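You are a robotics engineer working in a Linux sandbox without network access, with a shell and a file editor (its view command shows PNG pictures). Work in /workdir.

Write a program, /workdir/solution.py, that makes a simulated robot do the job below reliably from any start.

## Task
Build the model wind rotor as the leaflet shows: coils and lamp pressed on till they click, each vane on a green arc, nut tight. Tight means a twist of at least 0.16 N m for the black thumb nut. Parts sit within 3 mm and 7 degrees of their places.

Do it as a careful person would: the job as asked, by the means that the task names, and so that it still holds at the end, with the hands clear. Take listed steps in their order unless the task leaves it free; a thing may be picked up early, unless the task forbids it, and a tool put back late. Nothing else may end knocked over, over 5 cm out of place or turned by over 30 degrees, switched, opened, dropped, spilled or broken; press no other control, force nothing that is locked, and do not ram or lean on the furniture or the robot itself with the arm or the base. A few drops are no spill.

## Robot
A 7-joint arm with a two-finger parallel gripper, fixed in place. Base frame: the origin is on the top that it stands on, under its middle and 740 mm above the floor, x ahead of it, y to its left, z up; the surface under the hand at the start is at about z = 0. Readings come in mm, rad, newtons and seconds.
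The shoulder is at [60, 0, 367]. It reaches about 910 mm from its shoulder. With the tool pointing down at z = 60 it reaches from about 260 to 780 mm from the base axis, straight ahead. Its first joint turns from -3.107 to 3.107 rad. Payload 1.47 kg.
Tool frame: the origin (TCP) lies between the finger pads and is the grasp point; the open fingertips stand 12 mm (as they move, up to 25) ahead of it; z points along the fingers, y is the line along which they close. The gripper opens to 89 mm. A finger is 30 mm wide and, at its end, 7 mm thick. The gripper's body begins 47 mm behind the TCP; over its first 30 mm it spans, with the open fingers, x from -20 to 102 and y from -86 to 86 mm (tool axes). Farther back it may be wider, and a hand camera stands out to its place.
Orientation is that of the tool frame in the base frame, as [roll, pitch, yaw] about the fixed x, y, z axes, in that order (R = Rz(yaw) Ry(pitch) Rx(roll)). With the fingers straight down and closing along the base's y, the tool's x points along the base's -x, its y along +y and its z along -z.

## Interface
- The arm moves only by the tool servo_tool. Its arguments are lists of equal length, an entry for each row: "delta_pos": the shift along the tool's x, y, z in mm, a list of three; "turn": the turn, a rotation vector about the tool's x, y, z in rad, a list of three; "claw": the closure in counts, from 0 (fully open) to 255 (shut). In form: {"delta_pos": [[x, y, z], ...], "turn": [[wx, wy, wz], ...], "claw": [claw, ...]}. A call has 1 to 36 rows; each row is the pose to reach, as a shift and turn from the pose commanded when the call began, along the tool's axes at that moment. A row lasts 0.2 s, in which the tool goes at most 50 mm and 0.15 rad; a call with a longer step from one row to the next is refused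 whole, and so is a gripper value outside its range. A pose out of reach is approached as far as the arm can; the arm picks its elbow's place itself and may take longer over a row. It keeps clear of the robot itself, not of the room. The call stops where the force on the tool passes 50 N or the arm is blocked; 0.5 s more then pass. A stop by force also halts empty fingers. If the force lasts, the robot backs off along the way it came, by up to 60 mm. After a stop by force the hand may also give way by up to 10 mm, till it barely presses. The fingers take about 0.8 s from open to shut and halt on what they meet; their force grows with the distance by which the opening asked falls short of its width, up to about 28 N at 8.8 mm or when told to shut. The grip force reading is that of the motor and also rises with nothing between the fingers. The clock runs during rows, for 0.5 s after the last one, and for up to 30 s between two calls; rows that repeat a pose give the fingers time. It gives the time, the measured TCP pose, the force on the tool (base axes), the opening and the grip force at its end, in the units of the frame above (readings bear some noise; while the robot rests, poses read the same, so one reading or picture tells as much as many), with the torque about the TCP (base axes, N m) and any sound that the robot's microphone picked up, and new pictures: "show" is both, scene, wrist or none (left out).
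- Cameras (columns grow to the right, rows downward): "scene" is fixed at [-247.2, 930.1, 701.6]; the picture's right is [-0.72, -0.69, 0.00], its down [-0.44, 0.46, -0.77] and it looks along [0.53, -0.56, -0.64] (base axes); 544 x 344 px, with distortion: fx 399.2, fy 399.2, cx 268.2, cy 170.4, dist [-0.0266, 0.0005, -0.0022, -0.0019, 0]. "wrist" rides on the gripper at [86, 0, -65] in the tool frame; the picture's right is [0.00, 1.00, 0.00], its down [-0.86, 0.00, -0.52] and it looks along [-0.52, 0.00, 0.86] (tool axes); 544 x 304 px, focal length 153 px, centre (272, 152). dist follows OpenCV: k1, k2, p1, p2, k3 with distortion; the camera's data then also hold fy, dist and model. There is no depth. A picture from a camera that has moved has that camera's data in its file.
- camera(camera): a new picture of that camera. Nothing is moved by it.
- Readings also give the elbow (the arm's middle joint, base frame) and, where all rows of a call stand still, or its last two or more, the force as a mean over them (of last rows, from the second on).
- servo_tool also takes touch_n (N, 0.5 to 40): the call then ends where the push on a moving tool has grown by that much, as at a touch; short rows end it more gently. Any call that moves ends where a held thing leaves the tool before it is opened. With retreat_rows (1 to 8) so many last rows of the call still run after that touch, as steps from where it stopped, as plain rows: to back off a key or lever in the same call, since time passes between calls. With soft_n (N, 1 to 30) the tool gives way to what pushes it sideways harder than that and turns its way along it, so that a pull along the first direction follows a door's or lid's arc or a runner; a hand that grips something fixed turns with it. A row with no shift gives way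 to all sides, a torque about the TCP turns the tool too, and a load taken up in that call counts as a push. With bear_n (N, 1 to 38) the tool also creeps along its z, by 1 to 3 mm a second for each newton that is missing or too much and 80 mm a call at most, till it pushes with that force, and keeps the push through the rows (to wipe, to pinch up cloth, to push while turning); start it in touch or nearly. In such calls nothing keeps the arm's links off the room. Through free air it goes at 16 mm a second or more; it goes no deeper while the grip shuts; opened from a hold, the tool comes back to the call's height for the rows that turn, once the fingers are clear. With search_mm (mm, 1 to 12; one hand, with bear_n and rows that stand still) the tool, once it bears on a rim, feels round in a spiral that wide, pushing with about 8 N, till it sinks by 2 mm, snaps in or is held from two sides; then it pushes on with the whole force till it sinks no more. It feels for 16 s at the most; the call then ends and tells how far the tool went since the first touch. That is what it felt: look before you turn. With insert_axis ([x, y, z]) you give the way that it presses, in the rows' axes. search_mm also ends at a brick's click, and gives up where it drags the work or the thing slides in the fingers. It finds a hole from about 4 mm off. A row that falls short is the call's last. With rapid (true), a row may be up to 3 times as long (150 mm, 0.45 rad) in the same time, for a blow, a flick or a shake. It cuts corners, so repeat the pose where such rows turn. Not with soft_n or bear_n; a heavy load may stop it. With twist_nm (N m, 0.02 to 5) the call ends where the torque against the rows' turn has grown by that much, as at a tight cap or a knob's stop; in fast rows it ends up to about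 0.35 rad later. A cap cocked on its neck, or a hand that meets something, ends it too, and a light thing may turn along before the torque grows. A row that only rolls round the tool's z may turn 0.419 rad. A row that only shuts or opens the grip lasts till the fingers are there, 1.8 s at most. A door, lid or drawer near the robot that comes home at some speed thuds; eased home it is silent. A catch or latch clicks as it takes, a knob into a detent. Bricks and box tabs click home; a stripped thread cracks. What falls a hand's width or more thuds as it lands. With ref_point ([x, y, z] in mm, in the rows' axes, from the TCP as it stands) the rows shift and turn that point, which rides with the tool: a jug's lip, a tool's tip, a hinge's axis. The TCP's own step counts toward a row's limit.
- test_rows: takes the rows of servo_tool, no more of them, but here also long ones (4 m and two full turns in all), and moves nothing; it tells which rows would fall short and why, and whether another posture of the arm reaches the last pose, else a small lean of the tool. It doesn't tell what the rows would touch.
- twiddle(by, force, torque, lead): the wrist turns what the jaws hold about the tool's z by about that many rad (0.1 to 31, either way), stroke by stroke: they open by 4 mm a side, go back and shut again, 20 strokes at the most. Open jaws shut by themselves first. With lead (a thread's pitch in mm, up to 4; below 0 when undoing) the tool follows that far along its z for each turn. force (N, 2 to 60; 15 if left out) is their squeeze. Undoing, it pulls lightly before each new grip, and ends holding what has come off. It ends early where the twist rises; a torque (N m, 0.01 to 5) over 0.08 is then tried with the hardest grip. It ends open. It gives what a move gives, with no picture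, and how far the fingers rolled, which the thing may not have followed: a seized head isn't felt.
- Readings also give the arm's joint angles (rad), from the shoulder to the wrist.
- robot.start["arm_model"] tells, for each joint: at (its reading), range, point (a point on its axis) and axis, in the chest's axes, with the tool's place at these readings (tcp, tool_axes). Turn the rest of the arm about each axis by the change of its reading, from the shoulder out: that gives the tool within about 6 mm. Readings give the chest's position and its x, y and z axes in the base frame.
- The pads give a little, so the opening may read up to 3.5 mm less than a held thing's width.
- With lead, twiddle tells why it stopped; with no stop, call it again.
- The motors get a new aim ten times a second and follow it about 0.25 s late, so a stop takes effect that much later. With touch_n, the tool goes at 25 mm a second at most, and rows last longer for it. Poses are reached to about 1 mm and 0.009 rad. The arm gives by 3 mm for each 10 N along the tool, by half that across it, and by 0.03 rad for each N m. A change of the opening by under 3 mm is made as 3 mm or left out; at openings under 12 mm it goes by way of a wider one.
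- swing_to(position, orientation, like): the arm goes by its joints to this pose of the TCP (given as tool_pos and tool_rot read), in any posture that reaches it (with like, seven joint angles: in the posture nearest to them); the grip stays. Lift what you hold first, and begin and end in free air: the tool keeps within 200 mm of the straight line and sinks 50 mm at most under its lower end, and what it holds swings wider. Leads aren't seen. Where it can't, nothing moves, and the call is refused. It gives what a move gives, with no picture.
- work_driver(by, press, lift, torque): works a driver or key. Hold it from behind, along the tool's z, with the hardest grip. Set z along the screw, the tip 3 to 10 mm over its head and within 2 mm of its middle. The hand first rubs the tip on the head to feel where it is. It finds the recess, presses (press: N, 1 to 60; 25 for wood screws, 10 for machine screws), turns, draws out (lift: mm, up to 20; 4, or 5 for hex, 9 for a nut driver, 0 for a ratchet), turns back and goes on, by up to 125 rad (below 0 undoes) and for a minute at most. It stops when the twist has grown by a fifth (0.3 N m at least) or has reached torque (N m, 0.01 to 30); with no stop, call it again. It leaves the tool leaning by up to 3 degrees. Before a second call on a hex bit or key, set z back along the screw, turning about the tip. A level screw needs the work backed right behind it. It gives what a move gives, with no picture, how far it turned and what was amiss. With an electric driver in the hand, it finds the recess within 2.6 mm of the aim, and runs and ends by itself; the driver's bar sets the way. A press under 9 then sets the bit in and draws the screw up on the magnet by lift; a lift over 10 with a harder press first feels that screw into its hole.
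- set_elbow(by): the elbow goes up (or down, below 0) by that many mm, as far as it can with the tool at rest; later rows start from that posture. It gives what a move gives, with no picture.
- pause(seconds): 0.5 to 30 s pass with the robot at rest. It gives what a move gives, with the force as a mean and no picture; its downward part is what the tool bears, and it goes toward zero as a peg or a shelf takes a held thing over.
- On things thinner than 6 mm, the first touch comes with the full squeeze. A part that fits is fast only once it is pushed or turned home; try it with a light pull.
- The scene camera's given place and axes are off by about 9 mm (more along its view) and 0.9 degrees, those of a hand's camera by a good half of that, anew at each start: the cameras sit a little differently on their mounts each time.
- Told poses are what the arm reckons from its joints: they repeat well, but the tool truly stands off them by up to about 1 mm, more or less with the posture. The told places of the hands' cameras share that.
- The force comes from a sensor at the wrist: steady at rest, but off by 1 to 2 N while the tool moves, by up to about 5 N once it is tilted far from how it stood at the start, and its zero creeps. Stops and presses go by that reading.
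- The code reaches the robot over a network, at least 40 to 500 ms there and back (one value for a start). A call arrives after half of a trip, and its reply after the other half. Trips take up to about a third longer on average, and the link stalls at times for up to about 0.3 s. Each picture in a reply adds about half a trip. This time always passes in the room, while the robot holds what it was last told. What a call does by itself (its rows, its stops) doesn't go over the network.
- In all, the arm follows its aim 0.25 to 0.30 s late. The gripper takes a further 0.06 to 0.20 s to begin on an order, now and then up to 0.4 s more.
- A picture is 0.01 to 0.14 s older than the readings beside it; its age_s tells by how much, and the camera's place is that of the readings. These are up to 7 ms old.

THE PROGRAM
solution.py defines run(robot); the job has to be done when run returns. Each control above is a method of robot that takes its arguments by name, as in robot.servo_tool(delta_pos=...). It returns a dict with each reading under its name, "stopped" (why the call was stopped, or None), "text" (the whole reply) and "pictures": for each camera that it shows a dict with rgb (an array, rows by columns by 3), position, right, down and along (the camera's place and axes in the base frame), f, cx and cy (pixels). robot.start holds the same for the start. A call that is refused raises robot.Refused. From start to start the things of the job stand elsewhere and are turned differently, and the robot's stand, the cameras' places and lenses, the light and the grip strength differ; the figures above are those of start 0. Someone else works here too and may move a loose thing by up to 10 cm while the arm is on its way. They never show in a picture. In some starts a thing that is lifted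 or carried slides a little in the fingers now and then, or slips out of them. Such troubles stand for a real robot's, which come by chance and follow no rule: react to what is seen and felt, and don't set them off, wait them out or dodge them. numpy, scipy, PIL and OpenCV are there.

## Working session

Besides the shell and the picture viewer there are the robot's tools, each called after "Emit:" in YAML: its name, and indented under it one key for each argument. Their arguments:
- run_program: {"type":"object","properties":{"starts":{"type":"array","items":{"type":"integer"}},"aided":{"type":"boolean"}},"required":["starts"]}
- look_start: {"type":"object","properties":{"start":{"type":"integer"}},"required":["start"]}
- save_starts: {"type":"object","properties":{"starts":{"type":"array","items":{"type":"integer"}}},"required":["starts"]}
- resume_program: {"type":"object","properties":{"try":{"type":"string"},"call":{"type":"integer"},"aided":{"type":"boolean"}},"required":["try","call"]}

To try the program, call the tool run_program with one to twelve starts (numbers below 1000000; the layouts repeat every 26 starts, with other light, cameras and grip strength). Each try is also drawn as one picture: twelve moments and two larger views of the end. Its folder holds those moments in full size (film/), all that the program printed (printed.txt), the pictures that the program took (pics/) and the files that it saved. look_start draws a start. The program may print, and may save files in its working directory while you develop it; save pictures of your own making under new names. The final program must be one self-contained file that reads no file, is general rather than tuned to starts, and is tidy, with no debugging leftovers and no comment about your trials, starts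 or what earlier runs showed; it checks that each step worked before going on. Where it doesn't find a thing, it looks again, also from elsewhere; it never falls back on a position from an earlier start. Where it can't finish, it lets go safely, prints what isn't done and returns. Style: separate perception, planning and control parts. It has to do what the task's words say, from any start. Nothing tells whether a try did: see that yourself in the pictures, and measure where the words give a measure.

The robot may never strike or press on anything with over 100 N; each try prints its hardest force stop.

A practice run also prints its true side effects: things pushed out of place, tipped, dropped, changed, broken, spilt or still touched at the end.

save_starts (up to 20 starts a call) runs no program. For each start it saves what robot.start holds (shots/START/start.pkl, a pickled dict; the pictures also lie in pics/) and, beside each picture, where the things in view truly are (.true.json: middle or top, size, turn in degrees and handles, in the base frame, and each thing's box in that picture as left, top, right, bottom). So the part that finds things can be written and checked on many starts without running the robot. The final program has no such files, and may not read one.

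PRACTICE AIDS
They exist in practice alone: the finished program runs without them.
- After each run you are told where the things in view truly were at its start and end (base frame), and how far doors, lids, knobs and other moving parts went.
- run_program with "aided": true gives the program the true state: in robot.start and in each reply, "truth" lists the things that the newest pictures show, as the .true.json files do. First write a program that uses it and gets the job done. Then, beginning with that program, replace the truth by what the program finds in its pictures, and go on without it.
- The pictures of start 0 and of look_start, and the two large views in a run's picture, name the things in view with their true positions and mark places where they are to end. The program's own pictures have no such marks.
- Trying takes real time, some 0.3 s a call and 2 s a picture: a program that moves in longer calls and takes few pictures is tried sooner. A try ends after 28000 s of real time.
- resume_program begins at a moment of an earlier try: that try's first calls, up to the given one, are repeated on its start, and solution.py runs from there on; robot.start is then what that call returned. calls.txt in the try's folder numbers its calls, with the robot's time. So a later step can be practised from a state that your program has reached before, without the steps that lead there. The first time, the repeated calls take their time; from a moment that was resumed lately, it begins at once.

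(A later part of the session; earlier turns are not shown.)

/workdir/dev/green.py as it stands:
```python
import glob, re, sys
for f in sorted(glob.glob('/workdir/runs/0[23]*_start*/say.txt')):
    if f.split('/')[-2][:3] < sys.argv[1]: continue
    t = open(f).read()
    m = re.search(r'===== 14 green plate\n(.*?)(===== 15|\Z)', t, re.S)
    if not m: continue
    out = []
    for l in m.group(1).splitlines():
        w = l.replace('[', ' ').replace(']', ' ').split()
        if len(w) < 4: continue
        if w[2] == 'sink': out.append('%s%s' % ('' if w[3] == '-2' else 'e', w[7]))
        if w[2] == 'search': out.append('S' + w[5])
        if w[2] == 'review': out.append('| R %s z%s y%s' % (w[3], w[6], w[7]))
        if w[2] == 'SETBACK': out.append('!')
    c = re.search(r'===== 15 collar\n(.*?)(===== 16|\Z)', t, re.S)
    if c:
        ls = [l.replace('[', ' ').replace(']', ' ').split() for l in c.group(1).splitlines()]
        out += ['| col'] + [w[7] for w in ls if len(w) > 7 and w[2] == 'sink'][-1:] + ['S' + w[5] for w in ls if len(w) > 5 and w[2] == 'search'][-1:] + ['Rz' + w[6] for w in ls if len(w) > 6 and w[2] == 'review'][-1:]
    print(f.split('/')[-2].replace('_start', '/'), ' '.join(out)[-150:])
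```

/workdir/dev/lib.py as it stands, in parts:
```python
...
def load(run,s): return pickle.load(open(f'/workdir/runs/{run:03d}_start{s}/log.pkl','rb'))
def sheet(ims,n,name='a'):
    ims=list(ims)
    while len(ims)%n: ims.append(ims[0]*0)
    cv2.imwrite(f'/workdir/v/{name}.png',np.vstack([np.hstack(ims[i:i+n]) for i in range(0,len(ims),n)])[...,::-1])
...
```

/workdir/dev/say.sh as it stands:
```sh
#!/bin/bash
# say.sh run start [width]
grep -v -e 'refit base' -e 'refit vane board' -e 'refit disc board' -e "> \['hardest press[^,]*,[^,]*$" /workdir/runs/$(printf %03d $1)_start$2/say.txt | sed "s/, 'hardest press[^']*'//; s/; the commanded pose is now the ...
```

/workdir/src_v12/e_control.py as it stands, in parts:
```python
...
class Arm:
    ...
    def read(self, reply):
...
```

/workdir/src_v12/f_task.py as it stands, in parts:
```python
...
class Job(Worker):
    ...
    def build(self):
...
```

Emit:
run_program:
  starts: [159,160,161,162,163,165,175,177]

```text
start 159: the program ran to its end; ended at 1567 s after 1095 calls; force stops 0; side effects: none; picture: runs/038_start159/film.png
truly, at the start (base frame, mm): rotor base middle [350.0, 31.0, 92.0], turned -85.0 degrees; brass bearing middle [265.0, 435.0, 17.0], turned -90.0 degrees; black magnet disc middle [312.0, -366.0, 20.0], turned -88.0 degrees; white rotor plate middle [232.0, -246.0, 15.0], turned -88.0 degrees; green rotor plate middle [384.0, -240.0, 15.0], turned -88.0 degrees; spacer tube middle [440.0, -335.0, 41.0], turned -180.0 degrees; red collar middle [281.0, 378.0, 11.0], turned 83.0 degrees; rotor vane middle [472.0, 406.0, 13.0], turned 179.0 degrees; rotor vane middle [244.0, 246.0, 18.0], turned 64.0 degrees; rotor vane middle [335.0, 478.0, 20.0],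 turned -171.0 degrees; rotor vane middle [349.0, 288.0, 24.0], turned -79.0 degrees; copper coil middle [50.0, 407.0, 9.0], turned -156.0 degrees; copper coil middle [184.0, 351.0, 15.0], turned 180.0 degrees; copper coil middle [181.0, 238.0, 15.0], turned -34.0 degrees; copper coil middle [31.0, 228.0, 9.0], turned 132.0 degrees; yellow signal lamp middle [243.0, 179.0, 10.0], turned 17.0 degrees
truly, at the end (base frame, mm): rotor base middle [350.0, 31.0, 92.0], turned -85.0 degrees; white rotor plate middle [350.0, 32.0, 60.0], turned 18.0 degrees; green rotor plate middle [350.0, 32.0, 151.0], turned -72.0 degrees; red collar middle [350.0, 31.0, 165.0], turned 25.0 degrees; rotor vane middle [308.0, 13.0, 100.0], turned 17.0 degrees; rotor vane middle [331.0, 74.0, 100.0], turned 109.0 degrees; rotor vane middle [392.0, 51.0, 100.0], turned -162.0 degrees; yellow signal lamp middle [302.0, -53.0, 39.0], turned -25.0 degrees; black thumb nut middle [350.0, 31.0, 178.0], turned -15.0 degrees; leaflet middle [585.0, 40.0, 133.0], turned -90.0 degrees; vane board middle [315.0, 345.0, 7.0], turned -90.0 degrees; disc board middle [310.0, -298.0, 13.0], turned -88.0 degrees
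Setback: a part slipped out of the fingers
The rotor is built.

start 160: the program ran to its end; ended at 1778 s after 1152 calls; force stops 0; side effects: none; picture: runs/038_start160/film.png
truly, at the start (base frame, mm): rotor base middle [272.0, -219.0, 92.0], turned -49.0 degrees; brass bearing middle [530.0, 155.0, 17.0], turned -135.0 degrees; black magnet disc middle [1.0, -422.0, 20.0], turned -130.0 degrees; white rotor plate middle [21.0, -279.0, 15.0], turned -130.0 degrees; green rotor plate middle [138.0, -377.0, 15.0], turned -130.0 degrees; spacer tube middle [45.0, -498.0, 41.0], turned -103.0 degrees; red collar middle [488.0, 113.0, 11.0], turned -135.0 degrees; rotor vane middle [651.0, 150.0, 15.0], turned 88.0 degrees; rotor vane middle [421.0, -69.0, 18.0], turned 105.0 degrees; rotor vane middle [673.0, 77.0, 13.0], turned -145.0 degrees; rotor vane middle [580.0, -47.0, 18.0], turned -154.0 degrees; copper coil middle [366.0, 279.0, 9.0], turned 153.0 degrees; copper coil middle [499.0, 194.0, 15.0], turned 138.0 degrees; copper coil middle [377.0, 168.0, 9.0], turned 113.0 degrees; copper coil middle [332.0, 73.0, 15.0], turned -90.0 degrees; yellow signal lamp middle [312.0, -2.0, 10.0], turned 78.0 degrees
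truly, at the end (base frame, mm): rotor base middle [321.0, -171.0, 92.0], turned -39.0 degrees; white rotor plate middle [322.0, -171.0, 60.0], turned -39.0 degrees; green rotor plate middle [322.0, -171.0, 151.0], turned -129.0 degrees; red collar middle [321.0, -171.0, 165.0], turned 121.0 degrees; rotor vane middle [296.0, -210.0, 100.0], turned 51.0 degrees; rotor vane middle [347.0, -133.0, 100.0], turned 51.0 degrees; rotor vane middle [283.0, -146.0, 100.0], turned -39.0 degrees; rotor vane middle [360.0, -197.0, 100.0], turned -40.0 degrees; yellow signal lamp middle [349.0, -264.0, 39.0], turned 154.0 degrees; black thumb nut middle [321.0, -171.0, 178.0], turned -176.0 degrees; leaflet middle [477.0, -350.0, 133.0], turned -135.0 degrees; disc board middle [45.0, -370.0, 13.0], turned -130.0 degrees
Setback: the views of the base don't agree
Setback: the arm was stopped on its way
Setback: the arm was stopped on its way
Setback: a part slipped out of the fingers
The rotor is built.

start 161: the program ran to its end; ended at 1914 s after 1130 calls; force stops 0; side effects: none; picture: runs/038_start161/film.png
truly, at the start (base frame, mm): rotor base middle [299.0, 40.0, 92.0], turned 94.0 degrees; brass bearing middle [215.0, 435.0, 17.0], turned -90.0 degrees; black magnet disc middle [234.0, -343.0, 20.0], turned -93.0 degrees; white rotor plate middle [166.0, -216.0, 15.0], turned -93.0 degrees; green rotor plate middle [318.0, -225.0, 15.0], turned -93.0 degrees; spacer tube middle [378.0, -327.0, 41.0], turned -79.0 degrees; red collar middle [213.0, 375.0, 11.0], turned -91.0 degrees; rotor vane middle [255.0, 358.0, 16.0], turned 19.0 degrees; rotor vane middle [386.0, 346.0, 18.0], turned -93.0 degrees; rotor vane middle [235.0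, 486.0, 19.0], turned -159.0 degrees; rotor vane middle [406.0, 253.0, 19.0], turned -53.0 degrees; copper coil middle [79.0, 371.0, 9.0], turned -132.0 degrees; copper coil middle [150.0, 356.0, 15.0], turned 158.0 degrees; copper coil middle [148.0, 300.0, 15.0], turned 78.0 degrees; copper coil middle [10.0, 247.0, 9.0], turned 146.0 degrees; yellow signal lamp middle [258.0, 234.0, 16.0], turned -20.0 degrees
truly, at the end (base frame, mm): rotor base middle [299.0, 40.0, 92.0], turned 94.0 degrees; white rotor plate middle [299.0, 40.0, 60.0], turned 49.0 degrees; green rotor plate middle [298.0, 40.0, 151.0], turned -42.0 degrees; spacer tube middle [299.0, 40.0, 106.0], turned 44.0 degrees; red collar middle [298.0, 41.0, 165.0], turned 180.0 degrees; rotor vane middle [261.0, 67.0, 100.0], turned 139.0 degrees; rotor vane middle [272.0, 2.0, 100.0], turned 49.0 degrees; rotor vane middle [336.0, 14.0, 100.0], turned 139.0 degrees; rotor vane middle [325.0, 78.0, 100.0], turned -131.0 degrees; copper coil middle [271.0, 65.0, 31.0], turned 158.0 degrees; copper coil middle [323.0, 68.0, 31.0], turned 51.0 degrees; yellow signal lamp middle [348.0, 124.0, 39.0], turned 108.0 degrees; black thumb nut middle [299.0, 40.0, 178.0], turned 65.0 degrees; leaflet middle [523.0, -36.0, 133.0], turned -89.0 degrees; vane board middle [265.0, 345.0, 7.0], turned -90.0 degrees
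The rotor is built.

start 162: the program ran to its end; ended at 2128 s after 1109 calls; force stops 0; side effects: none; picture: runs/038_start162/film.png
truly, at the start (base frame, mm): rotor base middle [401.0, -28.0, 92.0], turned -18.0 degrees; brass bearing middle [672.0, 297.0, 17.0], turned -135.0 degrees; black magnet disc middle [152.0, -285.0, 20.0], turned -129.0 degrees; white rotor plate middle [172.0, -142.0, 15.0], turned -129.0 degrees; green rotor plate middle [289.0, -239.0, 15.0], turned -129.0 degrees; spacer tube middle [226.0, -368.0, 41.0], turned -129.0 degrees; red collar middle [629.0, 254.0, 11.0], turned -135.0 degrees; rotor vane middle [717.0, 55.0, 13.0], turned -33.0 degrees; rotor vane middle [571.0, 214.0, 16.0], turned -17.0 degrees; rotor vane middle [835.0, 187.0, 19.0], turned -114.0 degrees; rotor vane middle [663.0, 168.0, 16.0], turned -131.0 degrees; copper coil middle [480.0, 402.0, 9.0], turned 33.0 degrees; copper coil middle [517.0, 348.0, 9.0], turned 147.0 degrees; copper coil middle [477.0, 302.0, 9.0], turned 6.0 degrees; copper coil middle [494.0, 235.0, 15.0], turned 147.0 degrees; yellow signal lamp middle [598.0, 164.0, 17.0], turned -85.0 degrees
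truly, at the end (base frame, mm): rotor base middle [400.0, -28.0, 92.0], turned -18.0 degrees; white rotor plate middle [399.0, -29.0, 60.0], turned -94.0 degrees; green rotor plate middle [400.0, -28.0, 151.0], turned -94.0 degrees; red collar middle [400.0, -28.0, 165.0], turned -123.0 degrees; rotor vane middle [353.0, -30.0, 100.0], turned -3.0 degrees; rotor vane middle [445.0, -26.0, 100.0], turned 176.0 degrees; rotor vane middle [397.0, 18.0, 100.0], turned 87.0 degrees; rotor vane middle [401.0, -74.0, 100.0], turned -94.0 degrees; yellow signal lamp middle [459.0, -105.0, 39.0], turned 23.0 degrees; black thumb nut middle [400.0, -28.0, 178.0], turned -170.0 degrees; leaflet middle [618.0, -209.0, 133.0], turned -135.0 degrees; disc board middle [196.0, -233.0, 13.0], turned -129.0 degrees
Setback: there is no way to the white plate's place
Setback: a part was not where it had been
The rotor is built.

start 163: the program ran to its end; ended at 1869 s after 1069 calls; force stops 0; side effects: none; picture: runs/038_start163/film.png
truly, at the start (base frame, mm): rotor base middle [300.0, 86.0, 92.0], turned -109.0 degrees; brass bearing middle [265.0, 485.0, 17.0], turned -90.0 degrees; black magnet disc middle [273.0, -286.0, 20.0], turned -97.0 degrees; white rotor plate middle [212.0, -155.0, 15.0], turned -97.0 degrees; green rotor plate middle [363.0, -172.0, 15.0], turned -97.0 degrees; spacer tube middle [395.0, -353.0, 41.0], turned 158.0 degrees; red collar middle [265.0, 425.0, 11.0], turned -90.0 degrees; rotor vane middle [318.0, 508.0, 18.0], turned -58.0 degrees; rotor vane middle [411.0, 267.0, 13.0], turned 85.0 degrees; rotor vane middle [472.0, 533.0, 15.0], turned 53.0 degrees; rotor vane middle [274.0, 244.0, 15.0], turned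 -124.0 degrees; copper coil middle [209.0, 496.0, 15.0], turned 144.0 degrees; copper coil middle [121.0, 535.0, 9.0], turned 148.0 degrees; copper coil middle [200.0, 365.0, 15.0], turned 90.0 degrees; copper coil middle [67.0, 365.0, 9.0], turned -69.0 degrees; yellow signal lamp middle [441.0, 105.0, 10.0], turned 43.0 degrees
truly, at the end (base frame, mm): rotor base middle [300.0, 86.0, 92.0], turned -109.0 degrees; white rotor plate middle [299.0, 86.0, 60.0], turned -69.0 degrees; green rotor plate middle [300.0, 86.0, 151.0], turned -70.0 degrees; spacer tube middle [300.0, 86.0, 106.0], turned -134.0 degrees; red collar middle [300.0, 86.0, 165.0], turned -133.0 degrees; rotor vane middle [341.0, 107.0, 100.0], turned 21.0 degrees; rotor vane middle [320.0, 45.0, 100.0], turned 110.0 degrees; rotor vane middle [279.0, 127.0, 100.0], turned 111.0 degrees; rotor vane middle [258.0, 65.0, 100.0], turned 20.0 degrees; copper coil middle [284.0, 119.0, 31.0], turned 107.0 degrees; yellow signal lamp middle [222.0, 28.0, 39.0], turned -11.0 degrees; black thumb nut middle [300.0, 86.0, 178.0], turned -53.0 degrees; leaflet middle [585.0, 90.0, 133.0], turned -90.0 degrees; vane board middle [315.0, 395.0, 7.0], turned -90.0 degrees
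The rotor is built.

start 165: the program ran to its end; ended at 1612 s after 1130 calls; force stops 0; side effects: none; picture: runs/038_start165/film.png
truly, at the start (base frame, mm): rotor base middle [346.0, 57.0, 92.0], turned 48.0 degrees; brass bearing middle [265.0, 485.0, 17.0], turned -90.0 degrees; black magnet disc middle [284.0, -313.0, 20.0], turned -86.0 degrees; white rotor plate middle [199.0, -195.0, 15.0], turned -86.0 degrees; green rotor plate middle [351.0, -185.0, 15.0], turned -86.0 degrees; spacer tube middle [409.0, -321.0, 41.0], turned 45.0 degrees; red collar middle [265.0, 425.0, 11.0], turned -90.0 degrees; rotor vane middle [462.0, 524.0, 15.0], turned 71.0 degrees; rotor vane middle [316.0, 381.0, 16.0], turned -64.0 degrees; rotor vane middle [359.0, 514.0, 18.0], turned 67.0 degrees; rotor vane middle [343.0, 275.0, 18.0], turned 106.0 degrees; copper coil middle [125.0, 414.0, 9.0], turned 73.0 degrees; copper coil middle [118.0, 518.0, 9.0], turned -179.0 degrees; copper coil middle [67.0, 305.0, 9.0], turned 11.0 degrees; copper coil middle [180.0, 372.0, 15.0], turned -83.0 degrees; yellow signal lamp middle [238.0, 232.0, 10.0], turned 34.0 degrees
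truly, at the end (base frame, mm): rotor base middle [346.0, 57.0, 92.0], turned 48.0 degrees; white rotor plate middle [346.0, 58.0, 60.0], turned 15.0 degrees; green rotor plate middle [346.0, 57.0, 151.0], turned -75.0 degrees; spacer tube middle [346.0, 57.0, 106.0], turned 106.0 degrees; red collar middle [346.0, 57.0, 165.0], turned -123.0 degrees; rotor vane middle [303.0, 41.0, 100.0], turned 16.0 degrees; rotor vane middle [389.0, 74.0, 100.0], turned 15.0 degrees; rotor vane middle [329.0, 101.0, 100.0], turned -75.0 degrees; rotor vane middle [363.0, 15.0, 100.0], turned 106.0 degrees; copper coil middle [309.0, 55.0, 31.0], turned 67.0 degrees; copper coil middle [344.0, 94.0, 31.0], turned 171.0 degrees; yellow signal lamp middle [440.0, 80.0, 39.0], turned 64.0 degrees; black thumb nut middle [346.0, 57.0, 178.0], turned -99.0 degrees; leaflet middle [592.0, 85.0, 133.0], turned -90.0 degrees; disc board middle [279.0, -245.0, 13.0], turned -86.0 degrees
Setback: the vane's pins didn't find the holder
Setback: the fingers missed the collar
The rotor is built.

start 175: the program ran to its end; ended at 1716 s after 1062 calls; force stops 0; side effects: none; picture: runs/038_start175/film.png
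truly, at the start (base frame, mm): rotor base middle [309.0, -171.0, 92.0], turned -39.0 degrees; brass bearing middle [530.0, 156.0, 17.0], turned -135.0 degrees; black magnet disc middle [-1.0, -410.0, 20.0], turned -142.0 degrees; white rotor plate middle [50.0, -275.0, 15.0], turned -142.0 degrees; green rotor plate middle [143.0, -396.0, 15.0], turned -142.0 degrees; spacer tube middle [50.0, -540.0, 41.0], turned -121.0 degrees; red collar middle [488.0, 113.0, 11.0], turned -135.0 degrees; rotor vane middle [658.0, 97.0, 19.0], turned 74.0 degrees; rotor vane middle [537.0, -58.0, 24.0], turned 154.0 degrees; rotor vane middle [691.0, -2.0, 15.0], turned 105.0 degrees; rotor vane middle [417.0, 9.0, 18.0], turned -16.0 degrees; copper coil middle [484.0, 202.0, 15.0], turned 45.0 degrees; copper coil middle [373.0, 223.0, 9.0], turned 4.0 degrees; copper coil middle [383.0, 120.0, 15.0], turned 105.0 degrees; copper coil middle [303.0, 196.0, 9.0], turned -8.0 degrees; yellow signal lamp middle [340.0, -17.0, 10.0], turned 8.0 degrees
truly, at the end (base frame, mm): rotor base middle [309.0, -171.0, 92.0], turned -39.0 degrees; white rotor plate middle [308.0, -170.0, 60.0], turned -129.0 degrees; green rotor plate middle [308.0, -170.0, 151.0], turned -129.0 degrees; spacer tube middle [308.0, -171.0, 106.0], turned -18.0 degrees; red collar middle [309.0, -171.0, 165.0], turned 63.0 degrees; rotor vane middle [283.0, -210.0, 100.0], turned 51.0 degrees; rotor vane middle [347.0, -196.0, 100.0], turned 142.0 degrees; rotor vane middle [270.0, -145.0, 100.0], turned 141.0 degrees; rotor vane middle [334.0, -132.0, 100.0], turned -129.0 degrees; copper coil middle [305.0, -134.0, 31.0], turned 58.0 degrees; yellow signal lamp middle [336.0, -264.0, 39.0], turned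 -157.0 degrees; black thumb nut middle [309.0, -171.0, 178.0], turned -123.0 degrees; leaflet middle [477.0, -350.0, 133.0], turned -135.0 degrees; disc board middle [53.0, -369.0, 13.0], turned -142.0 degrees
Setback: a part slipped out of the fingers
The rotor is built.

start 177: the program ran to its end; ended at 1536 s after 965 calls; force stops 0; side effects: none; picture: runs/038_start177/film.png
truly, at the start (base frame, mm): rotor base middle [329.0, 56.0, 92.0], turned 85.0 degrees; brass bearing middle [271.0, 499.0, 17.0], turned -122.0 degrees; black magnet disc middle [315.0, -283.0, 20.0], turned -90.0 degrees; white rotor plate middle [239.0, -160.0, 15.0], turned -90.0 degrees; green rotor plate middle [391.0, -160.0, 15.0], turned -90.0 degrees; spacer tube middle [396.0, -361.0, 35.0], turned -137.0 degrees; red collar middle [265.0, 429.0, 11.0], turned -91.0 degrees; rotor vane middle [311.0, 529.0, 20.0], turned 10.0 degrees; rotor vane middle [273.0, 311.0, 16.0], turned 109.0 degrees; rotor vane middle [403.0, 548.0, 17.0], turned 23.0 degrees; rotor vane middle [366.0, 240.0, 17.0], turned 136.0 degrees; copper coil middle [187.0, 446.0, 15.0], turned 104.0 degrees; copper coil middle [119.0, 491.0, 9.0], turned 172.0 degrees; copper coil middle [119.0, 302.0, 9.0], turned 76.0 degrees; copper coil middle [91.0, 376.0, 9.0], turned -9.0 degrees; yellow signal lamp middle [330.0, 290.0, 16.0], turned -3.0 degrees
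truly, at the end (base frame, mm): rotor base middle [329.0, 56.0, 92.0], turned 84.0 degrees; white rotor plate middle [329.0, 57.0, 60.0], turned -82.0 degrees; green rotor plate middle [328.0, 56.0, 151.0], turned -82.0 degrees; rotor vane middle [284.0, 45.0, 100.0], turned -172.0 degrees; rotor vane middle [374.0, 68.0, 100.0], turned -172.0 degrees; rotor vane middle [317.0, 101.0, 100.0], turned 98.0 degrees; yellow signal lamp middle [391.0, 130.0, 39.0], turned 69.0 degrees; black thumb nut middle [329.0, 56.0, 178.0], turned -89.0 degrees; leaflet middle [585.0, 90.0, 133.0], turned -90.0 degrees; disc board middle [315.0, -215.0, 13.0], turned -90.0 degrees
The rotor is built.
```

```bash
cd /workdir && python3 dev/green.py 038 2>&1 | cut -c1-220 | head -60; for s in 159 160 161 162 163 165 175 177; do echo == $s; grep -E 'aligned' runs/038_start$s/say.txt | cut -c1-160; done
```

```text
038/159 e40.8 S-1.1 | R 0.75 z-0.8 y-0.28 | col 9.5 S-1.2 Rz-0.2
038/160 e41.1 S-1. | R 0.78 z-0.9 y-0.04 | col -0.7 Rz-1.
038/161 e27.2 S-1.3 | R 0.75 z-0.9 y-0.45 | col 22.7 S-1.1 Rz-0.4
038/162 e41.5 S27.4 e27.4 S-1.3 | R 0.76 z-0.8 y-0.19 | col 8.4 S-1.9 Rz-0.3
038/163 e41.8 S-0.9 | R 0.73 z-0.8 y0.14 | col -1.3 Rz-0.2
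038/165 e27.8 S-0.3 | R 0.8 z-0.8 y0.01 | col 9.8 S-0.9 Rz0.8
038/175 e41.7 S-0.8 | R 0.78 z-0.5 y-0.05 | col 9.6 S-1. Rz-1.6
038/177 e27. S-1.2 | R 0.76 z-1. y1.1 | col 9.9 S-0.8 Rz-0.8
== 159
1107.6 #114 aligned 0.0 
1232.9 #128 aligned 0.4 
== 160
1294.5 #138 aligned 0.4 
1396.2 #148 aligned 1.6 
== 161
1388.9 #117 aligned 0.0 
1557.9 #131 aligned -0.4 
== 162
1544.7 #121 aligned 0.4 
1741.6 #135 aligned 0.4 
== 163
1356.3 #111 aligned 0.4 
1518.7 #125 aligned -1.6 
== 165
1176.7 #110 aligned -0.4 
1270.2 #120 aligned 0.8 
== 175
1220.8 #114 aligned -0.8 
1363.8 #128 aligned -1.6 
== 177
1108.8 #105 aligned 0.4 
1199.7 #113 aligned 0.4 
```

```bash
cd /workdir && grep -E 'SETBACK|=====|STOPPED' runs/038_start160/say.txt | cut -c1-300; echo; grep -E 'SETBACK|=====|STOPPED' runs/038_start162/say.txt | cut -c1-200 | grep -B1 SETBACK; echo; grep -E 'SETBACK|=====|STOPPED' runs/038_start165/say.txt | cut -c1-200| grep -B1 SETBACK
```

```text
0.0 #-1 ===== -1 survey
110.2 #17 SETBACK the views of the base don't agree
264.0 #44 ===== 0 clear
264.0 #44 ===== 1 lamp
350.7 #50 ===== 2 coil
421.8 #56 ===== 3 coil
501.6 #62 ===== 4 coil
589.8 #68 ===== 5 coil
673.7 #74 ===== 6 bearing
745.2 #80 ===== 7 magnet disc
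810.1 #86 ===== 8 white plate
863.8 #92 ===== 9 spacer tube
920.9 #98 ===== 10 vane
1035.5 #110 ===== 11 vane
1131.5 #120 ===== 12 vane
1171.2 #123 STOPPED False [580.6 64.3 93.8] [ 0.5 -0.5 -0.7] [-0.5 0.5 -0.7] [580.3 64.2 89.2] [ 0.5 0.2 -0.4] v-vane b 14.6
1171.2 #123 SETBACK the arm was stopped on its way
1186.7 #125 STOPPED False [581.1 64.4 93.9] [ 0.5 -0.5 -0.7] [-0.5 0.5 -0.7] [580.5 64.1 89.2] [ 0.2 0.5 -0.7] v-vane b 14.6
1186.7 #125 SETBACK the arm was stopped on its way
1193.7 #126 SETBACK a part slipped out of the fingers
1294.5 #138 ===== 13 vane
1396.2 #148 ===== 14 green plate
1463.9 #154 ===== 15 collar
1510.2 #160 ===== 16 thumb nut
1775.1 #168 ===== 17 end
1777.6 #168 ===== 17 end

836.0 #61 ===== 8 white plate
876.6 #64 SETBACK there is no way to the white plate's place
--
1003.0 #75 ===== 10 vane
1116.6 #88 SETBACK a part was not where it had been

737.7 #73 ===== 10 vane
887.7 #79 SETBACK the vane's pins didn't find the holder
--
1319.5 #126 ===== 15 collar
1340.8 #129 SETBACK the fingers missed the collar
```

```bash
cd /workdir && awk '$1>1130 && $1<1300' runs/038_start160/say.txt | cut -c1-260 | head -60; cat src/e_control.py
```

```text
1131.5 #120 refit base 0.78 0.82 [ 0.2 0.2 -0. ] -0.02 
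1131.5 #120 refit white plate 0.79 0.81 [-0.1 -0.2 -0. ] -0.29 
1131.5 #120 review 0.52 [ 0. -0.1 -0.1] -0.73  tilt 0.0
1131.5 #120 ===== 12 vane
1141.5 #122 refit vane board 0.65 0.66 [-0.3 0.1 -0. ] 0.05 
1141.5 #122 inspect vane -> vane 0.79 [673.1 77.4 12.8] [ 0.6 0.7 -0.8]  
1151.3 #123 pre 0.79  [ 0.4 0.9 -0. 1.5 -1. 1. 2. ] cost 0.89 0.7
1158.2 #123 touched 0 [ 0.2 -0.2 -0.1] [ 1.3 0.8 -0.4] [-0.17, 0.08, -0.19]
1161.3 #123 gripped 43.7 [-0.5 -0.3 0.4] [ 1.6 0.5 -1.1]
1171.2 #123 STOPPED False [580.6 64.3 93.8] [ 0.5 -0.5 -0.7] [-0.5 0.5 -0.7] [580.3 64.2 89.2] [ 0.5 0.2 -0.4] v-vane b 14.6
1171.2 #123 SETBACK the arm was stopped on its way
1178.2 #125 refit vane board 0.73 0.75 [ 0.2 -0.2 -0. ] 0.01 
1178.2 #125 load [18, 18, 0, 0] [ 0. -0. 0.] [ 0. -0. -0.] 
1186.7 #125 STOPPED False [581.1 64.4 93.9] [ 0.5 -0.5 -0.7] [-0.5 0.5 -0.7] [580.5 64.1 89.2] [ 0.2 0.5 -0.7] v-vane b 14.6
1186.7 #125 SETBACK the arm was stopped on its way
1193.7 #126 > ['heard: thud', 'stopped: the held thing left the tool; the commanded pose is now the measured one']
1193.7 #126 SETBACK a part slipped out of the fingers
1201.1 #128 refit vane board 0.73 0.75 [ 0.2 -0. -0. ] 0.09 
1201.1 #128 round vane 1 0.79 [ 1.5 1.6 -3.2] 
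1208.3 #130 refit vane board 0.64 0.67 [-0.6 0. -0. ] -0.06 
1208.3 #130 inspect vane -> vane 0.79 [651. 150.3 15.4] [ 0.1 -0. 0.1]  
1215.8 #131 pre 0.82  [ 0.5 0.9 0. 2.1 0.7 -0.6 -0.3] cost 1.12 1.06
1224.3 #131 gripped 42.3 [ 0.9 -0.3 -1. ] [1.4 0. 0.5]
1235.7 #132 load [66, 66, 0, 0] [0. 0. 0.] [0. 0. 0.] 
1235.7 #132 refit holes 0.74 0.8 [ 0.2 -0.6 0. ] 0.02 
1241.6 #132 sink -2 False [ 0.1 0. -1. ] [ 1.2 0.6 -1.3]
1253.4 #134 refit vane board 0.72 0.76 [ 0.3 0.3 -0. ] -0.08 
1253.4 #134 inspect vane -> vane 0.71 [558.4 84.7 57.3] [-0.4 -0.4 -0. ] level 
1258.9 #135 pre 0.59  [ 0.2 0.5 0. 1.9 -0.2 0.9 -0.5] cost 0.0 0.0
1265.1 #135 gripped 19.6 [ 0. -0.2 -0.7] [ 0.9 0.7 -0.5]
1277.3 #136 load [77, 77, 0, 0] [ 0. -0. 0.] [-0. 0. -0.] 
1277.3 #136 refit white plate 0.81 0.83 [-0.1 0.2 -0. ] 0.11 
1281.9 #136 sink -2 False [ 0.3 -0.3 0.7] [ 0.6 0.4 -0.4]
1294.5 #138 refit base 0.78 0.8 [-0.2 -0.1 -0. ] 0.01 
1294.5 #138 refit white plate 0.81 0.83 [ 0.2 -0.2 -0. ] 0.1 
1294.5 #138 review 0.65 [-0.1 -0.4 -1.5] -0.23  tilt 0.0
1294.5 #138 aligned 0.4 
1294.5 #138 ===== 13 vane


# ======================================================================================
# Control
# ======================================================================================

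class Setback(Exception):
    """A step did not work as planned."""


class Surprise(Setback):
    """A thing has slipped or moved, through no fault of the plan."""


class Arm:
    """Turns poses in the base frame into the robot's rows, and keeps its latest readings."""

    def __init__(self, robot):
        self.robot, self.claw, self.clicks, self.holds, self.trail = robot, 0, 0, 0, []
        self.read(robot.start)

    def read(self, reply):
        self.aim = self.pose = make_pose(reply["tool_pos"], Rotation.from_euler("xyz", reply["tool_rot"]).as_matrix())
        self.force, self.joints = np.array(reply["ft_force"], float), np.array(reply["joint angles"])
        self.opening, self.reply = reply["opening"], reply
        self.trail.append(self.pose)
        self.listen(reply)
        DBG.reply(reply)  #DBG
        if self.holds and (self.opening < self.holds / 2 or "left the tool" in reply["text"]):
            self.holds = 0
            raise Surprise("a part slipped out of the fingers")

    def listen(self, reply):
        self.clicks += sum(row.count("snap") for row in reply.get("text", "").splitlines() if row.startswith("heard"))

    def act(self, control, **arguments):
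        self.read(getattr(self.robot, control)(**arguments))

    def rows(self, poses):
        local = [inverse(self.aim) @ pose for pose in poses]
        return dict(delta_pos=[place_of(pose).tolist() for pose in local], turn=[rotvec(pose).tolist() for pose in local],
                    claw=[self.claw] * len(poses))

    def reaches(self, poses):
        reply = self.robot.test_rows(**self.rows(poses[::-1][::1 + len(poses) // 36][::-1]))
        if "would fall short" in reply: DBG.say(reply["would fall short"][:200], posture(poses[-1]))  #DBG
        return "would fall short" not in reply

    def send(self, poses, **options):
        """Makes one call and tells whether its rows ran to their end."""
        self.act("servo_tool", **self.rows(poses), **options)
        done = not self.reply["stopped"] and "out of reach" not in self.reply["text"]
        if done and "bear_n" not in options:
            self.aim = blend(poses[-1], self.pose, 0.2 if norm(self.force) < 4 else 0)
        return done

    def follow(self, poses, speed=200.0, **options):
        """Goes through the poses and tells whether the tool got to the last."""
        rows = []
        for pose in poses:
            last = rows[-1] if rows else self.aim
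            if pose is poses[-1] or max(np.divide(difference(last, pose), (1.5, 0.01))) > 1:
                rows += steps(last, pose, speed * 0.2, 0.12)
        while rows:
            count = len(list(itertools.takewhile(lambda row: difference(self.aim, row)[1] < 2.2, rows[:36])))
            if not self.send(rows[:count], **options):
                return False
            rows = rows[count:]
        return True

    def move(self, pose, speed=100.0):
        if not self.follow([pose], speed):
            raise Setback("the arm was stopped on its way")

    def feel(self, pose, force=4.0, speed=25.0, **options):
        """Moves slowly, ending at a touch; tells whether the tool got there untouched."""
        return self.follow([pose], speed, touch_n=force, **options)

    def bear_down(self, lowest):
        """Lowers the tool, at most to that height, till it presses lightly; tells whether it does."""
        touches = not self.feel(shifted(self.aim, EZ * (lowest - self.aim[2, 3])), 3)
        return touches and self.send([shifted(self.pose, -EZ * 2)])

    def search(self, force, radius):
        """Bears down and feels round for a hole."""
        self.send([self.aim] * 2, bear_n=force, search_mm=radius, insert_axis=(-self.aim[2, :3]).tolist())

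    def roll(self, angle, **options):
        """Turns the tool about its own axis."""
        self.send([self.aim @ spin(EZ * part) for part in np.linspace(0, angle, 2 + int(abs(angle) / 0.2))[1:]], **options)

    def trim(self, pose):
        """Takes out what the tool stands off the pose, in free air."""
        for _ in range(3):
            if max(np.divide(difference(self.pose, pose), (0.55, 0.006))) > 1:
                self.aim = blend(self.aim, self.pose, 0.7)
                self.feel(pose, 6)

    def open_to(self, opening):
        claw = int(np.clip(round(255 * (1 - opening / 90)), 0, 255))
        if claw != self.claw:
            self.claw = claw
            self.send([self.aim])

    def swing(self, pose, joints):
        angles = Rotation.from_matrix(pose[:3, :3]).as_euler("xyz")
        self.act("swing_to", position=place_of(pose).tolist(), orientation=angles.tolist(), like=joints.tolist())
        if self.reply["stopped"]:
            raise Setback("the arm was stopped on its way")
        if abs(self.joints - joints).max() > .5: DBG.say('POSTURE', self.joints, joints, place_of(pose))  #DBG
        self.aim, self.trail = pose, [pose]

    def cross(self, poses):
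        """Goes along the poses by the joints, which keeps the elbow up; tells whether the arm could."""
        for piece in np.array_split(poses, 1 + len(poses) // 14):
            try:
                self.swing(piece[-1], posture(piece[-1]))
            except self.robot.Refused:
                DBG.say('swing refused', self.joints, posture(piece[-1]))  #DBG
                if not self.reaches(list(piece)):
                    return False
                if not self.follow(list(piece)):
                    raise Setback("the arm was stopped on its way")
        return True

    def picture(self):
        reply = self.robot.camera(camera="wrist")
        self.listen(reply)
        DBG.picture(self, reply)  #DBG
        return reply["pictures"]["wrist"]
```

```bash
cd /workdir && cat dev/f.sh; ls runs/038_start160/; ls runs/038_start160/pics | sed -n '240,256p'; cat dev/lib.py | head -70
```

```text
#!/bin/bash
# f.sh run start t0 t1 [width]
/workdir/dev/say.sh $1 $2 ${5:-170} | awk -v a=$3 -v b=$4 '$1>=a && $1<=b' | grep -v -e "> \['stopped: touch" | awk '$3=="sink"{n++; last=$0; next} {if(n){print last " x" n; n=0} print} END{if(n)print last " x" n}'
calls.txt
film
film.png
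log.pkl
pics
points.pkl
printed.txt
say.txt
solution.py
622_wrist.png
626_wrist.json
626_wrist.png
630_wrist.json
630_wrist.png
633_wrist.json
633_wrist.png
638_wrist.json
638_wrist.png
655_wrist.json
655_wrist.png
668_wrist.json
668_wrist.png
672_wrist.json
672_wrist.png
675_wrist.json
675_wrist.png
import pickle,sys,glob,time
sys.path.insert(0,'/workdir/dev')
_f=['a_geometry','dbg']+sorted(g[13:-3] for g in glob.glob('/workdir/src/[b-z]_*.py'))
for _n in _f: exec(compile(open(f'/workdir/src/{_n}.py').read(),f'/workdir/src/{_n}.py','exec'))
def load(run,s): return pickle.load(open(f'/workdir/runs/{run:03d}_start{s}/log.pkl','rb'))
def sheet(ims,n,name='a'):
    ims=list(ims)
    while len(ims)%n: ims.append(ims[0]*0)
    cv2.imwrite(f'/workdir/v/{name}.png',np.vstack([np.hstack(ims[i:i+n]) for i in range(0,len(ims),n)])[...,::-1])
def swivel(q):
    e,w,T=arm_chain(q); a=unit(w-SHOULDER); up=unit(EZ-a*a[2]); e=e-SHOULDER
    return math.atan2(e@np.cross(a,up),e@up)
SETS=[(11,s) for s in (2,6,16,25)]+[(12,s) for s in (26,27,29,31,34,37,38,43)]
SH=dict(base=BASE,bearing=BEARING,magnet=DISC,white=WHITE_PLATE,green=GREEN_PLATE,tube=TUBE,collar=COLLAR,coil=COIL,nut=NUT,lamp=LAMP); SH['rotor vane']=VANE; SH['vane board']=VANE_BOARD
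def shape_of(name):
    for k,s in SH.items():
        if k in name: return s
def getviews(run,s):
    L=load(run,s); cam=Camera(L[0],L[0]['pose']); V=[]
    for i,l in enumerate(L):
        v=View(cam,l,l['opening']); v.tag=l['tag']; v.truth=l['truth']; v.i=i; V.append(v)
    return cam,V
def truths(V):
    T={}
    for v in V:
        for t in v.truth or []: T.setdefault((t['name'],tuple(t['centre'])),t)
    return list(T.values())
def flat_thing(t): return Thing(shape_of(t['name']),flat_pose(at_height(t['centre'],t['foot_top_z'][0]),t['yaw']*DEG))
def crop(v,thing,size=200,label='',dots=True,pad=5,others=(),gamma=.7):
    u=v.project(carry(thing.pose,thing.shape.points)); lo,hi=u.min(0).clip(0,544)-pad,u.max(0).clip(0,[544,304])+pad; c=(lo+hi)/2; s=size/(hi-lo).max()
    im=cv2.warpAffine(v.rgb,np.array([[s,0,size/2-s*c[0]],[0,s,size/2-s*c[1]]]),(size,size),flags=cv2.INTER_CUBIC)
    im=(255*(im.clip(0,255)/255.)**gamma).astype('u1')
    if dots:
        for p in v.project(v.outline(thing,others)[0]):
            x,y=np.round((p-c)*s+size/2).astype(int)
            if 0<=x<size and 0<=y<size: im[y:y+1+(size>250),x:x+1+(size>250)]=(255,0,255)
    cv2.putText(im,label,(2,12),0,.4,(255,255,0)); return im
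NM={v.name:v for v in list(globals().values()) if isinstance(v,Shape)}
def worlds():
    W={s%26:[Thing(NM[n],p) for n,p in r[1]] for s,r in pickle.load(open('/workdir/dev/stock.pkl','rb')).items() if s!=25}
    for f in sorted(glob.glob('/workdir/runs/*/points.pkl')):
        P=pickle.load(open(f,'rb'))
        if 1 in P and len(P[1]['things'])>=21: W[int(f.split('start')[1].split('/')[0].split('_')[0])%26]=DBG.scene(P[1]).things
    return W
def points(run,s): return pickle.load(open(f'/workdir/runs/{run:03d}_start{s}/points.pkl','rb'))
```

```bash
cd /workdir && cat > /tmp/a.py <<'E'
exec(open('/workdir/dev/lib.py').read())
L=load(38,160)
sheet([L[i]['rgb'] for i in (122,123,124,125,126,127)],2)
print([L[i]['tag'] for i in range(121,129)])
E
OMP_NUM_THREADS=1 python3 /tmp/a.py
```

```text
['inspect', 'inspect', 'pre', 'refresh', 'refresh', 'refresh', 'refresh', 'refresh']
```

View /workdir/v/a.png

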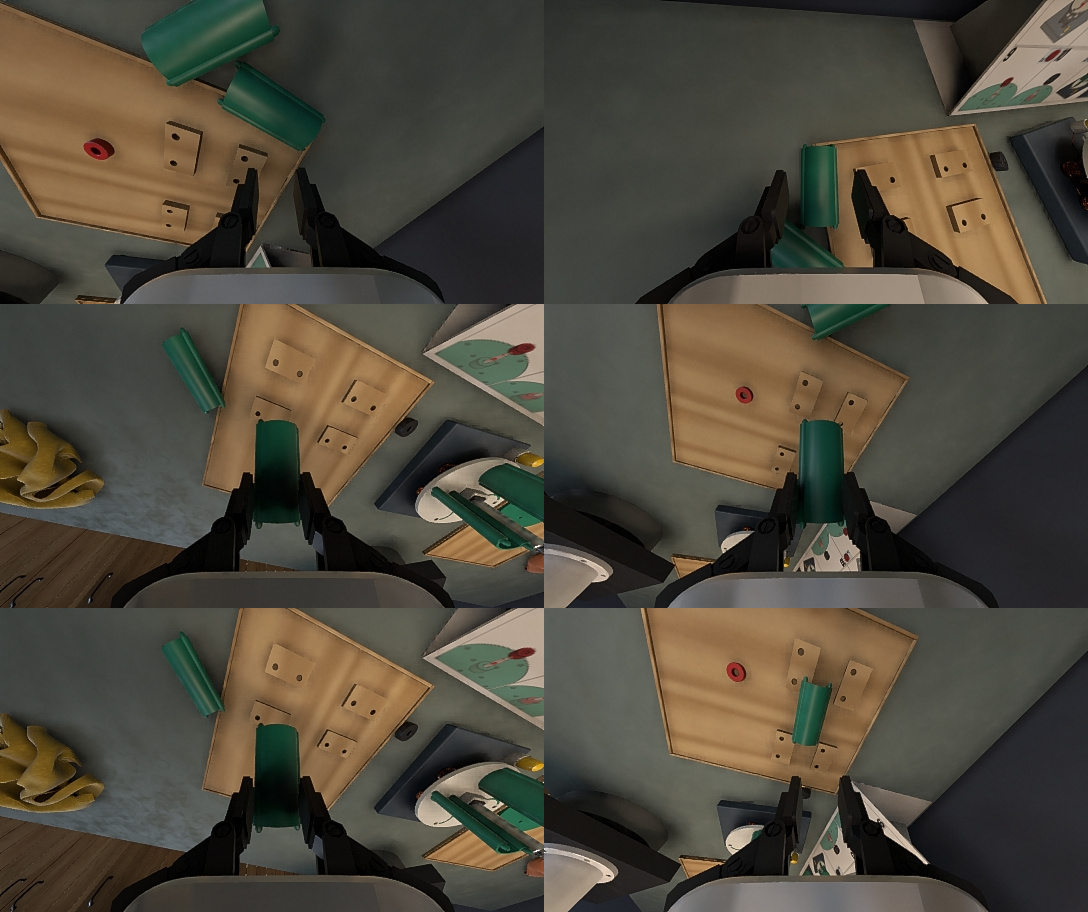

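```bash
cd /workdir
cat dev/drill2.py; cat src/dbg.py; cat dev/resume.py
```

```text
def _trial(job):
    for k, vane in enumerate(sorted(job.scene.loose(VANE), key=lambda vane: -remoteness(vane.middle))):
        DBG.checkpoint(job, 1 + k, 'lay')

        def lay():
            if not job.load:
                if vane not in job.scene.things:
                    return
                goal = list(detours(job.scene, [vane]))[1][2]
                grips = END_GRIPS if k % 2 == 0 else END_GRIPS[:6] + END_GRIPS[-6:]
                if not (job.pick([vane], grips, goal, 0) or job.pick([vane], END_GRIPS, goal, 0)):
                    return DBG.say('NO END GRIP', vane.middle, vane.pose[:3, 1])
            job.inspect(job.put(job.load.goal))
            DBG.say('LAID')

        try:
            job.persist(lay)
        except Setback as why:
            print('drill', why)


ATTEMPTS = 3
DBG.trial = _trial


class DBG:  #DBG
    trial = None  #DBG
    log, tag, time, truth, stock, resume, points, lines = [], '', 0, None, [], None, {}, []  #DBG
    @staticmethod  #DBG
    def reply(r):  #DBG
        keys = ('time', 'tool_', 'ft_', 'torque', 'opening', 'gripper_f', 'joint', 'elbow', 'chest', 'mean f', 'stops so', 'hardest press')  #DBG
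        DBG.time = r.get('time', 0)  #DBG
        if DBG.time > 3200 or DBG.points and DBG.time > DBG.points[list(DBG.points)[-1]]['time'] + 900: raise RuntimeError('CAP')  #DBG
        extra = [l[:330] for l in r.get('text', '').split('\n') if l and not l.startswith(keys) and 'as was asked' not in l]  #DBG
        if extra: DBG.say('    >', extra)  #DBG
    @staticmethod  #DBG
    def picture(arm, r):  #DBG
        pic = dict(r['pictures']['wrist']); DBG.truth = r.get('truth')  #DBG
        pic.update(tag=DBG.tag, pose=arm.pose, q=arm.joints, opening=arm.opening, truth=r.get('truth'), time=DBG.time, step=max(DBG.points, default=0)); DBG.log.append(pic)  #DBG
    @staticmethod  #DBG
    def note(**k):  #DBG
        if DBG.log: DBG.log[-1].update(k)  #DBG
    @staticmethod  #DBG
    def error(thing):  #DBG
        key = {'vane': 'rotor vane', 'white plate': 'white', 'green plate': 'green'}.get(thing.shape.name, thing.shape.name)  #DBG
        t = min([t for t in DBG.truth or [] if key in t['name']], key=lambda t: norm(thing.middle - t['centre']), default=None)  #DBG
        if not t: return ''  #DBG
        per = {'vane': 180, 'base': 360, 'white plate': 90, 'green plate': 90, 'magnet disc': 90}.get(thing.shape.name)  #DBG
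        return 'ERR%s' % np.round(thing.middle - t['centre'], 1) + (' yaw %.1f' % wrap(yaw_of(thing.pose) / DEG - t['yaw'], per) if per else '') + ' tilt %d' % t['tilt']  #DBG
    @staticmethod  #DBG
    def nearest(sc, pose, op, load=None, ign=()):  #DBG
        if posture(pose) is None: return 'ik'  #DBG
        bodies = [Thing(hand_shape(round(op)), pose)] + ([Thing(load.shape, pose @ load.pose)] if load else [])  #DBG
        g = min((h.gap(t, 30), h.shape.name[:1] + '-' + t.shape.name[:6]) for t in sc.things if t not in ign for h in bodies); c = sc.clearance(pose, op, load, 30, ign)  #DBG
        return 'ok' if c >= 30 else 'arm %.0f' % c if c < g[0] - .1 and g[0] > 0 else '%s %.1f' % (g[1], g[0])  #DBG
    @staticmethod  #DBG
    def why(sc, a, b, op, load):  #DBG
        return [([int(p[2, 3]) for _, p in sc.exits(x, op, load)] or [DBG.nearest(sc, p, op, load) for p in column(x, (0, 23, 45, 90))], posture(x)) for x in (a, b)]  #DBG
    @staticmethod  #DBG
    def say(*a):  #DBG
        DBG.lines.append(' '.join(' '.join(str(np.round(x, 2) if isinstance(x, (float, np.floating)) else np.round(x, 1) if isinstance(x, np.ndarray) else x).split()) for x in (DBG.time, '#%d' % (len(DBG.log) - 1)) + a))  #DBG
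    @staticmethod  #DBG
    def checkpoint(job, k, name):  #DBG
        import copy; DBG.say('=====', k, name)  #DBG
        DBG.points[k] = copy.deepcopy(dict(step=k, time=DBG.time, camera=vars(job.camera), claw=job.arm.claw, aim=job.arm.aim, things=[dict(pose=t.pose, shape=t.shape.name, carrier=t.carrier and job.scene.things.index(t.carrier)) for t in job.scene.things[2:]]))  #DBG
    @staticmethod  #DBG
    def restore(job):  #DBG
        s = DBG.resume  #DBG
        if not s: return 0  #DBG
        job.camera = Camera.__new__(Camera); vars(job.camera).update(s['camera']); job.arm.claw, job.arm.aim = s['claw'], s['aim']  #DBG
        job.scene = DBG.scene(s)  #DBG
        return s['step']  #DBG
    @staticmethod  #DBG
    def scene(s):  #DBG
        scene = Scene(); names = {v.name: v for v in list(globals().values()) if isinstance(v, Shape)}  #DBG
        scene.things += [Thing(names[t['shape']], t['pose']) for t in s['things']]  #DBG
        for a, t in zip(scene.things[2:], s['things']): a.carrier = scene.all(BASE)[0] if t.get('built_in') else t.get('carrier') and scene.things[t['carrier']]  #DBG
        return scene  #DBG
    @staticmethod  #DBG
    def save():  #DBG
        import pickle; pickle.dump(DBG.log, open('log.pkl', 'wb')); pickle.dump(DBG.points, open('points.pkl', 'wb')); open('say.txt', 'w').write('\n'.join(DBG.lines) + '\n')  #DBG
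np.set_printoptions(precision=2, suppress=True, linewidth=170)  #DBG
def wrap(angle, period=2 * math.pi): return (angle + period / 2) % period - period / 2  #DBG
def angle_between(a, b): return math.acos(np.clip(unit(a) @ unit(b), -1, 1))  #DBG
import sys,pickle,base64
run,start,step=map(int,sys.argv[1:4]); d=f'/workdir/runs/{run:03d}_start{start}'
s=pickle.load(open(d+'/points.pkl','rb'))[step]
calls=[l.split() for l in open(d+'/calls.txt')]
print('resume',d,[c[:1]+c[3:] for c in calls if abs(float(c[1])-s['time'])<0.06])
open('/workdir/solution.py','a').write("\nimport pickle,base64\nDBG.resume=pickle.loads(base64.b64decode(%r))\n"%base64.b64encode(pickle.dumps(s)))
```

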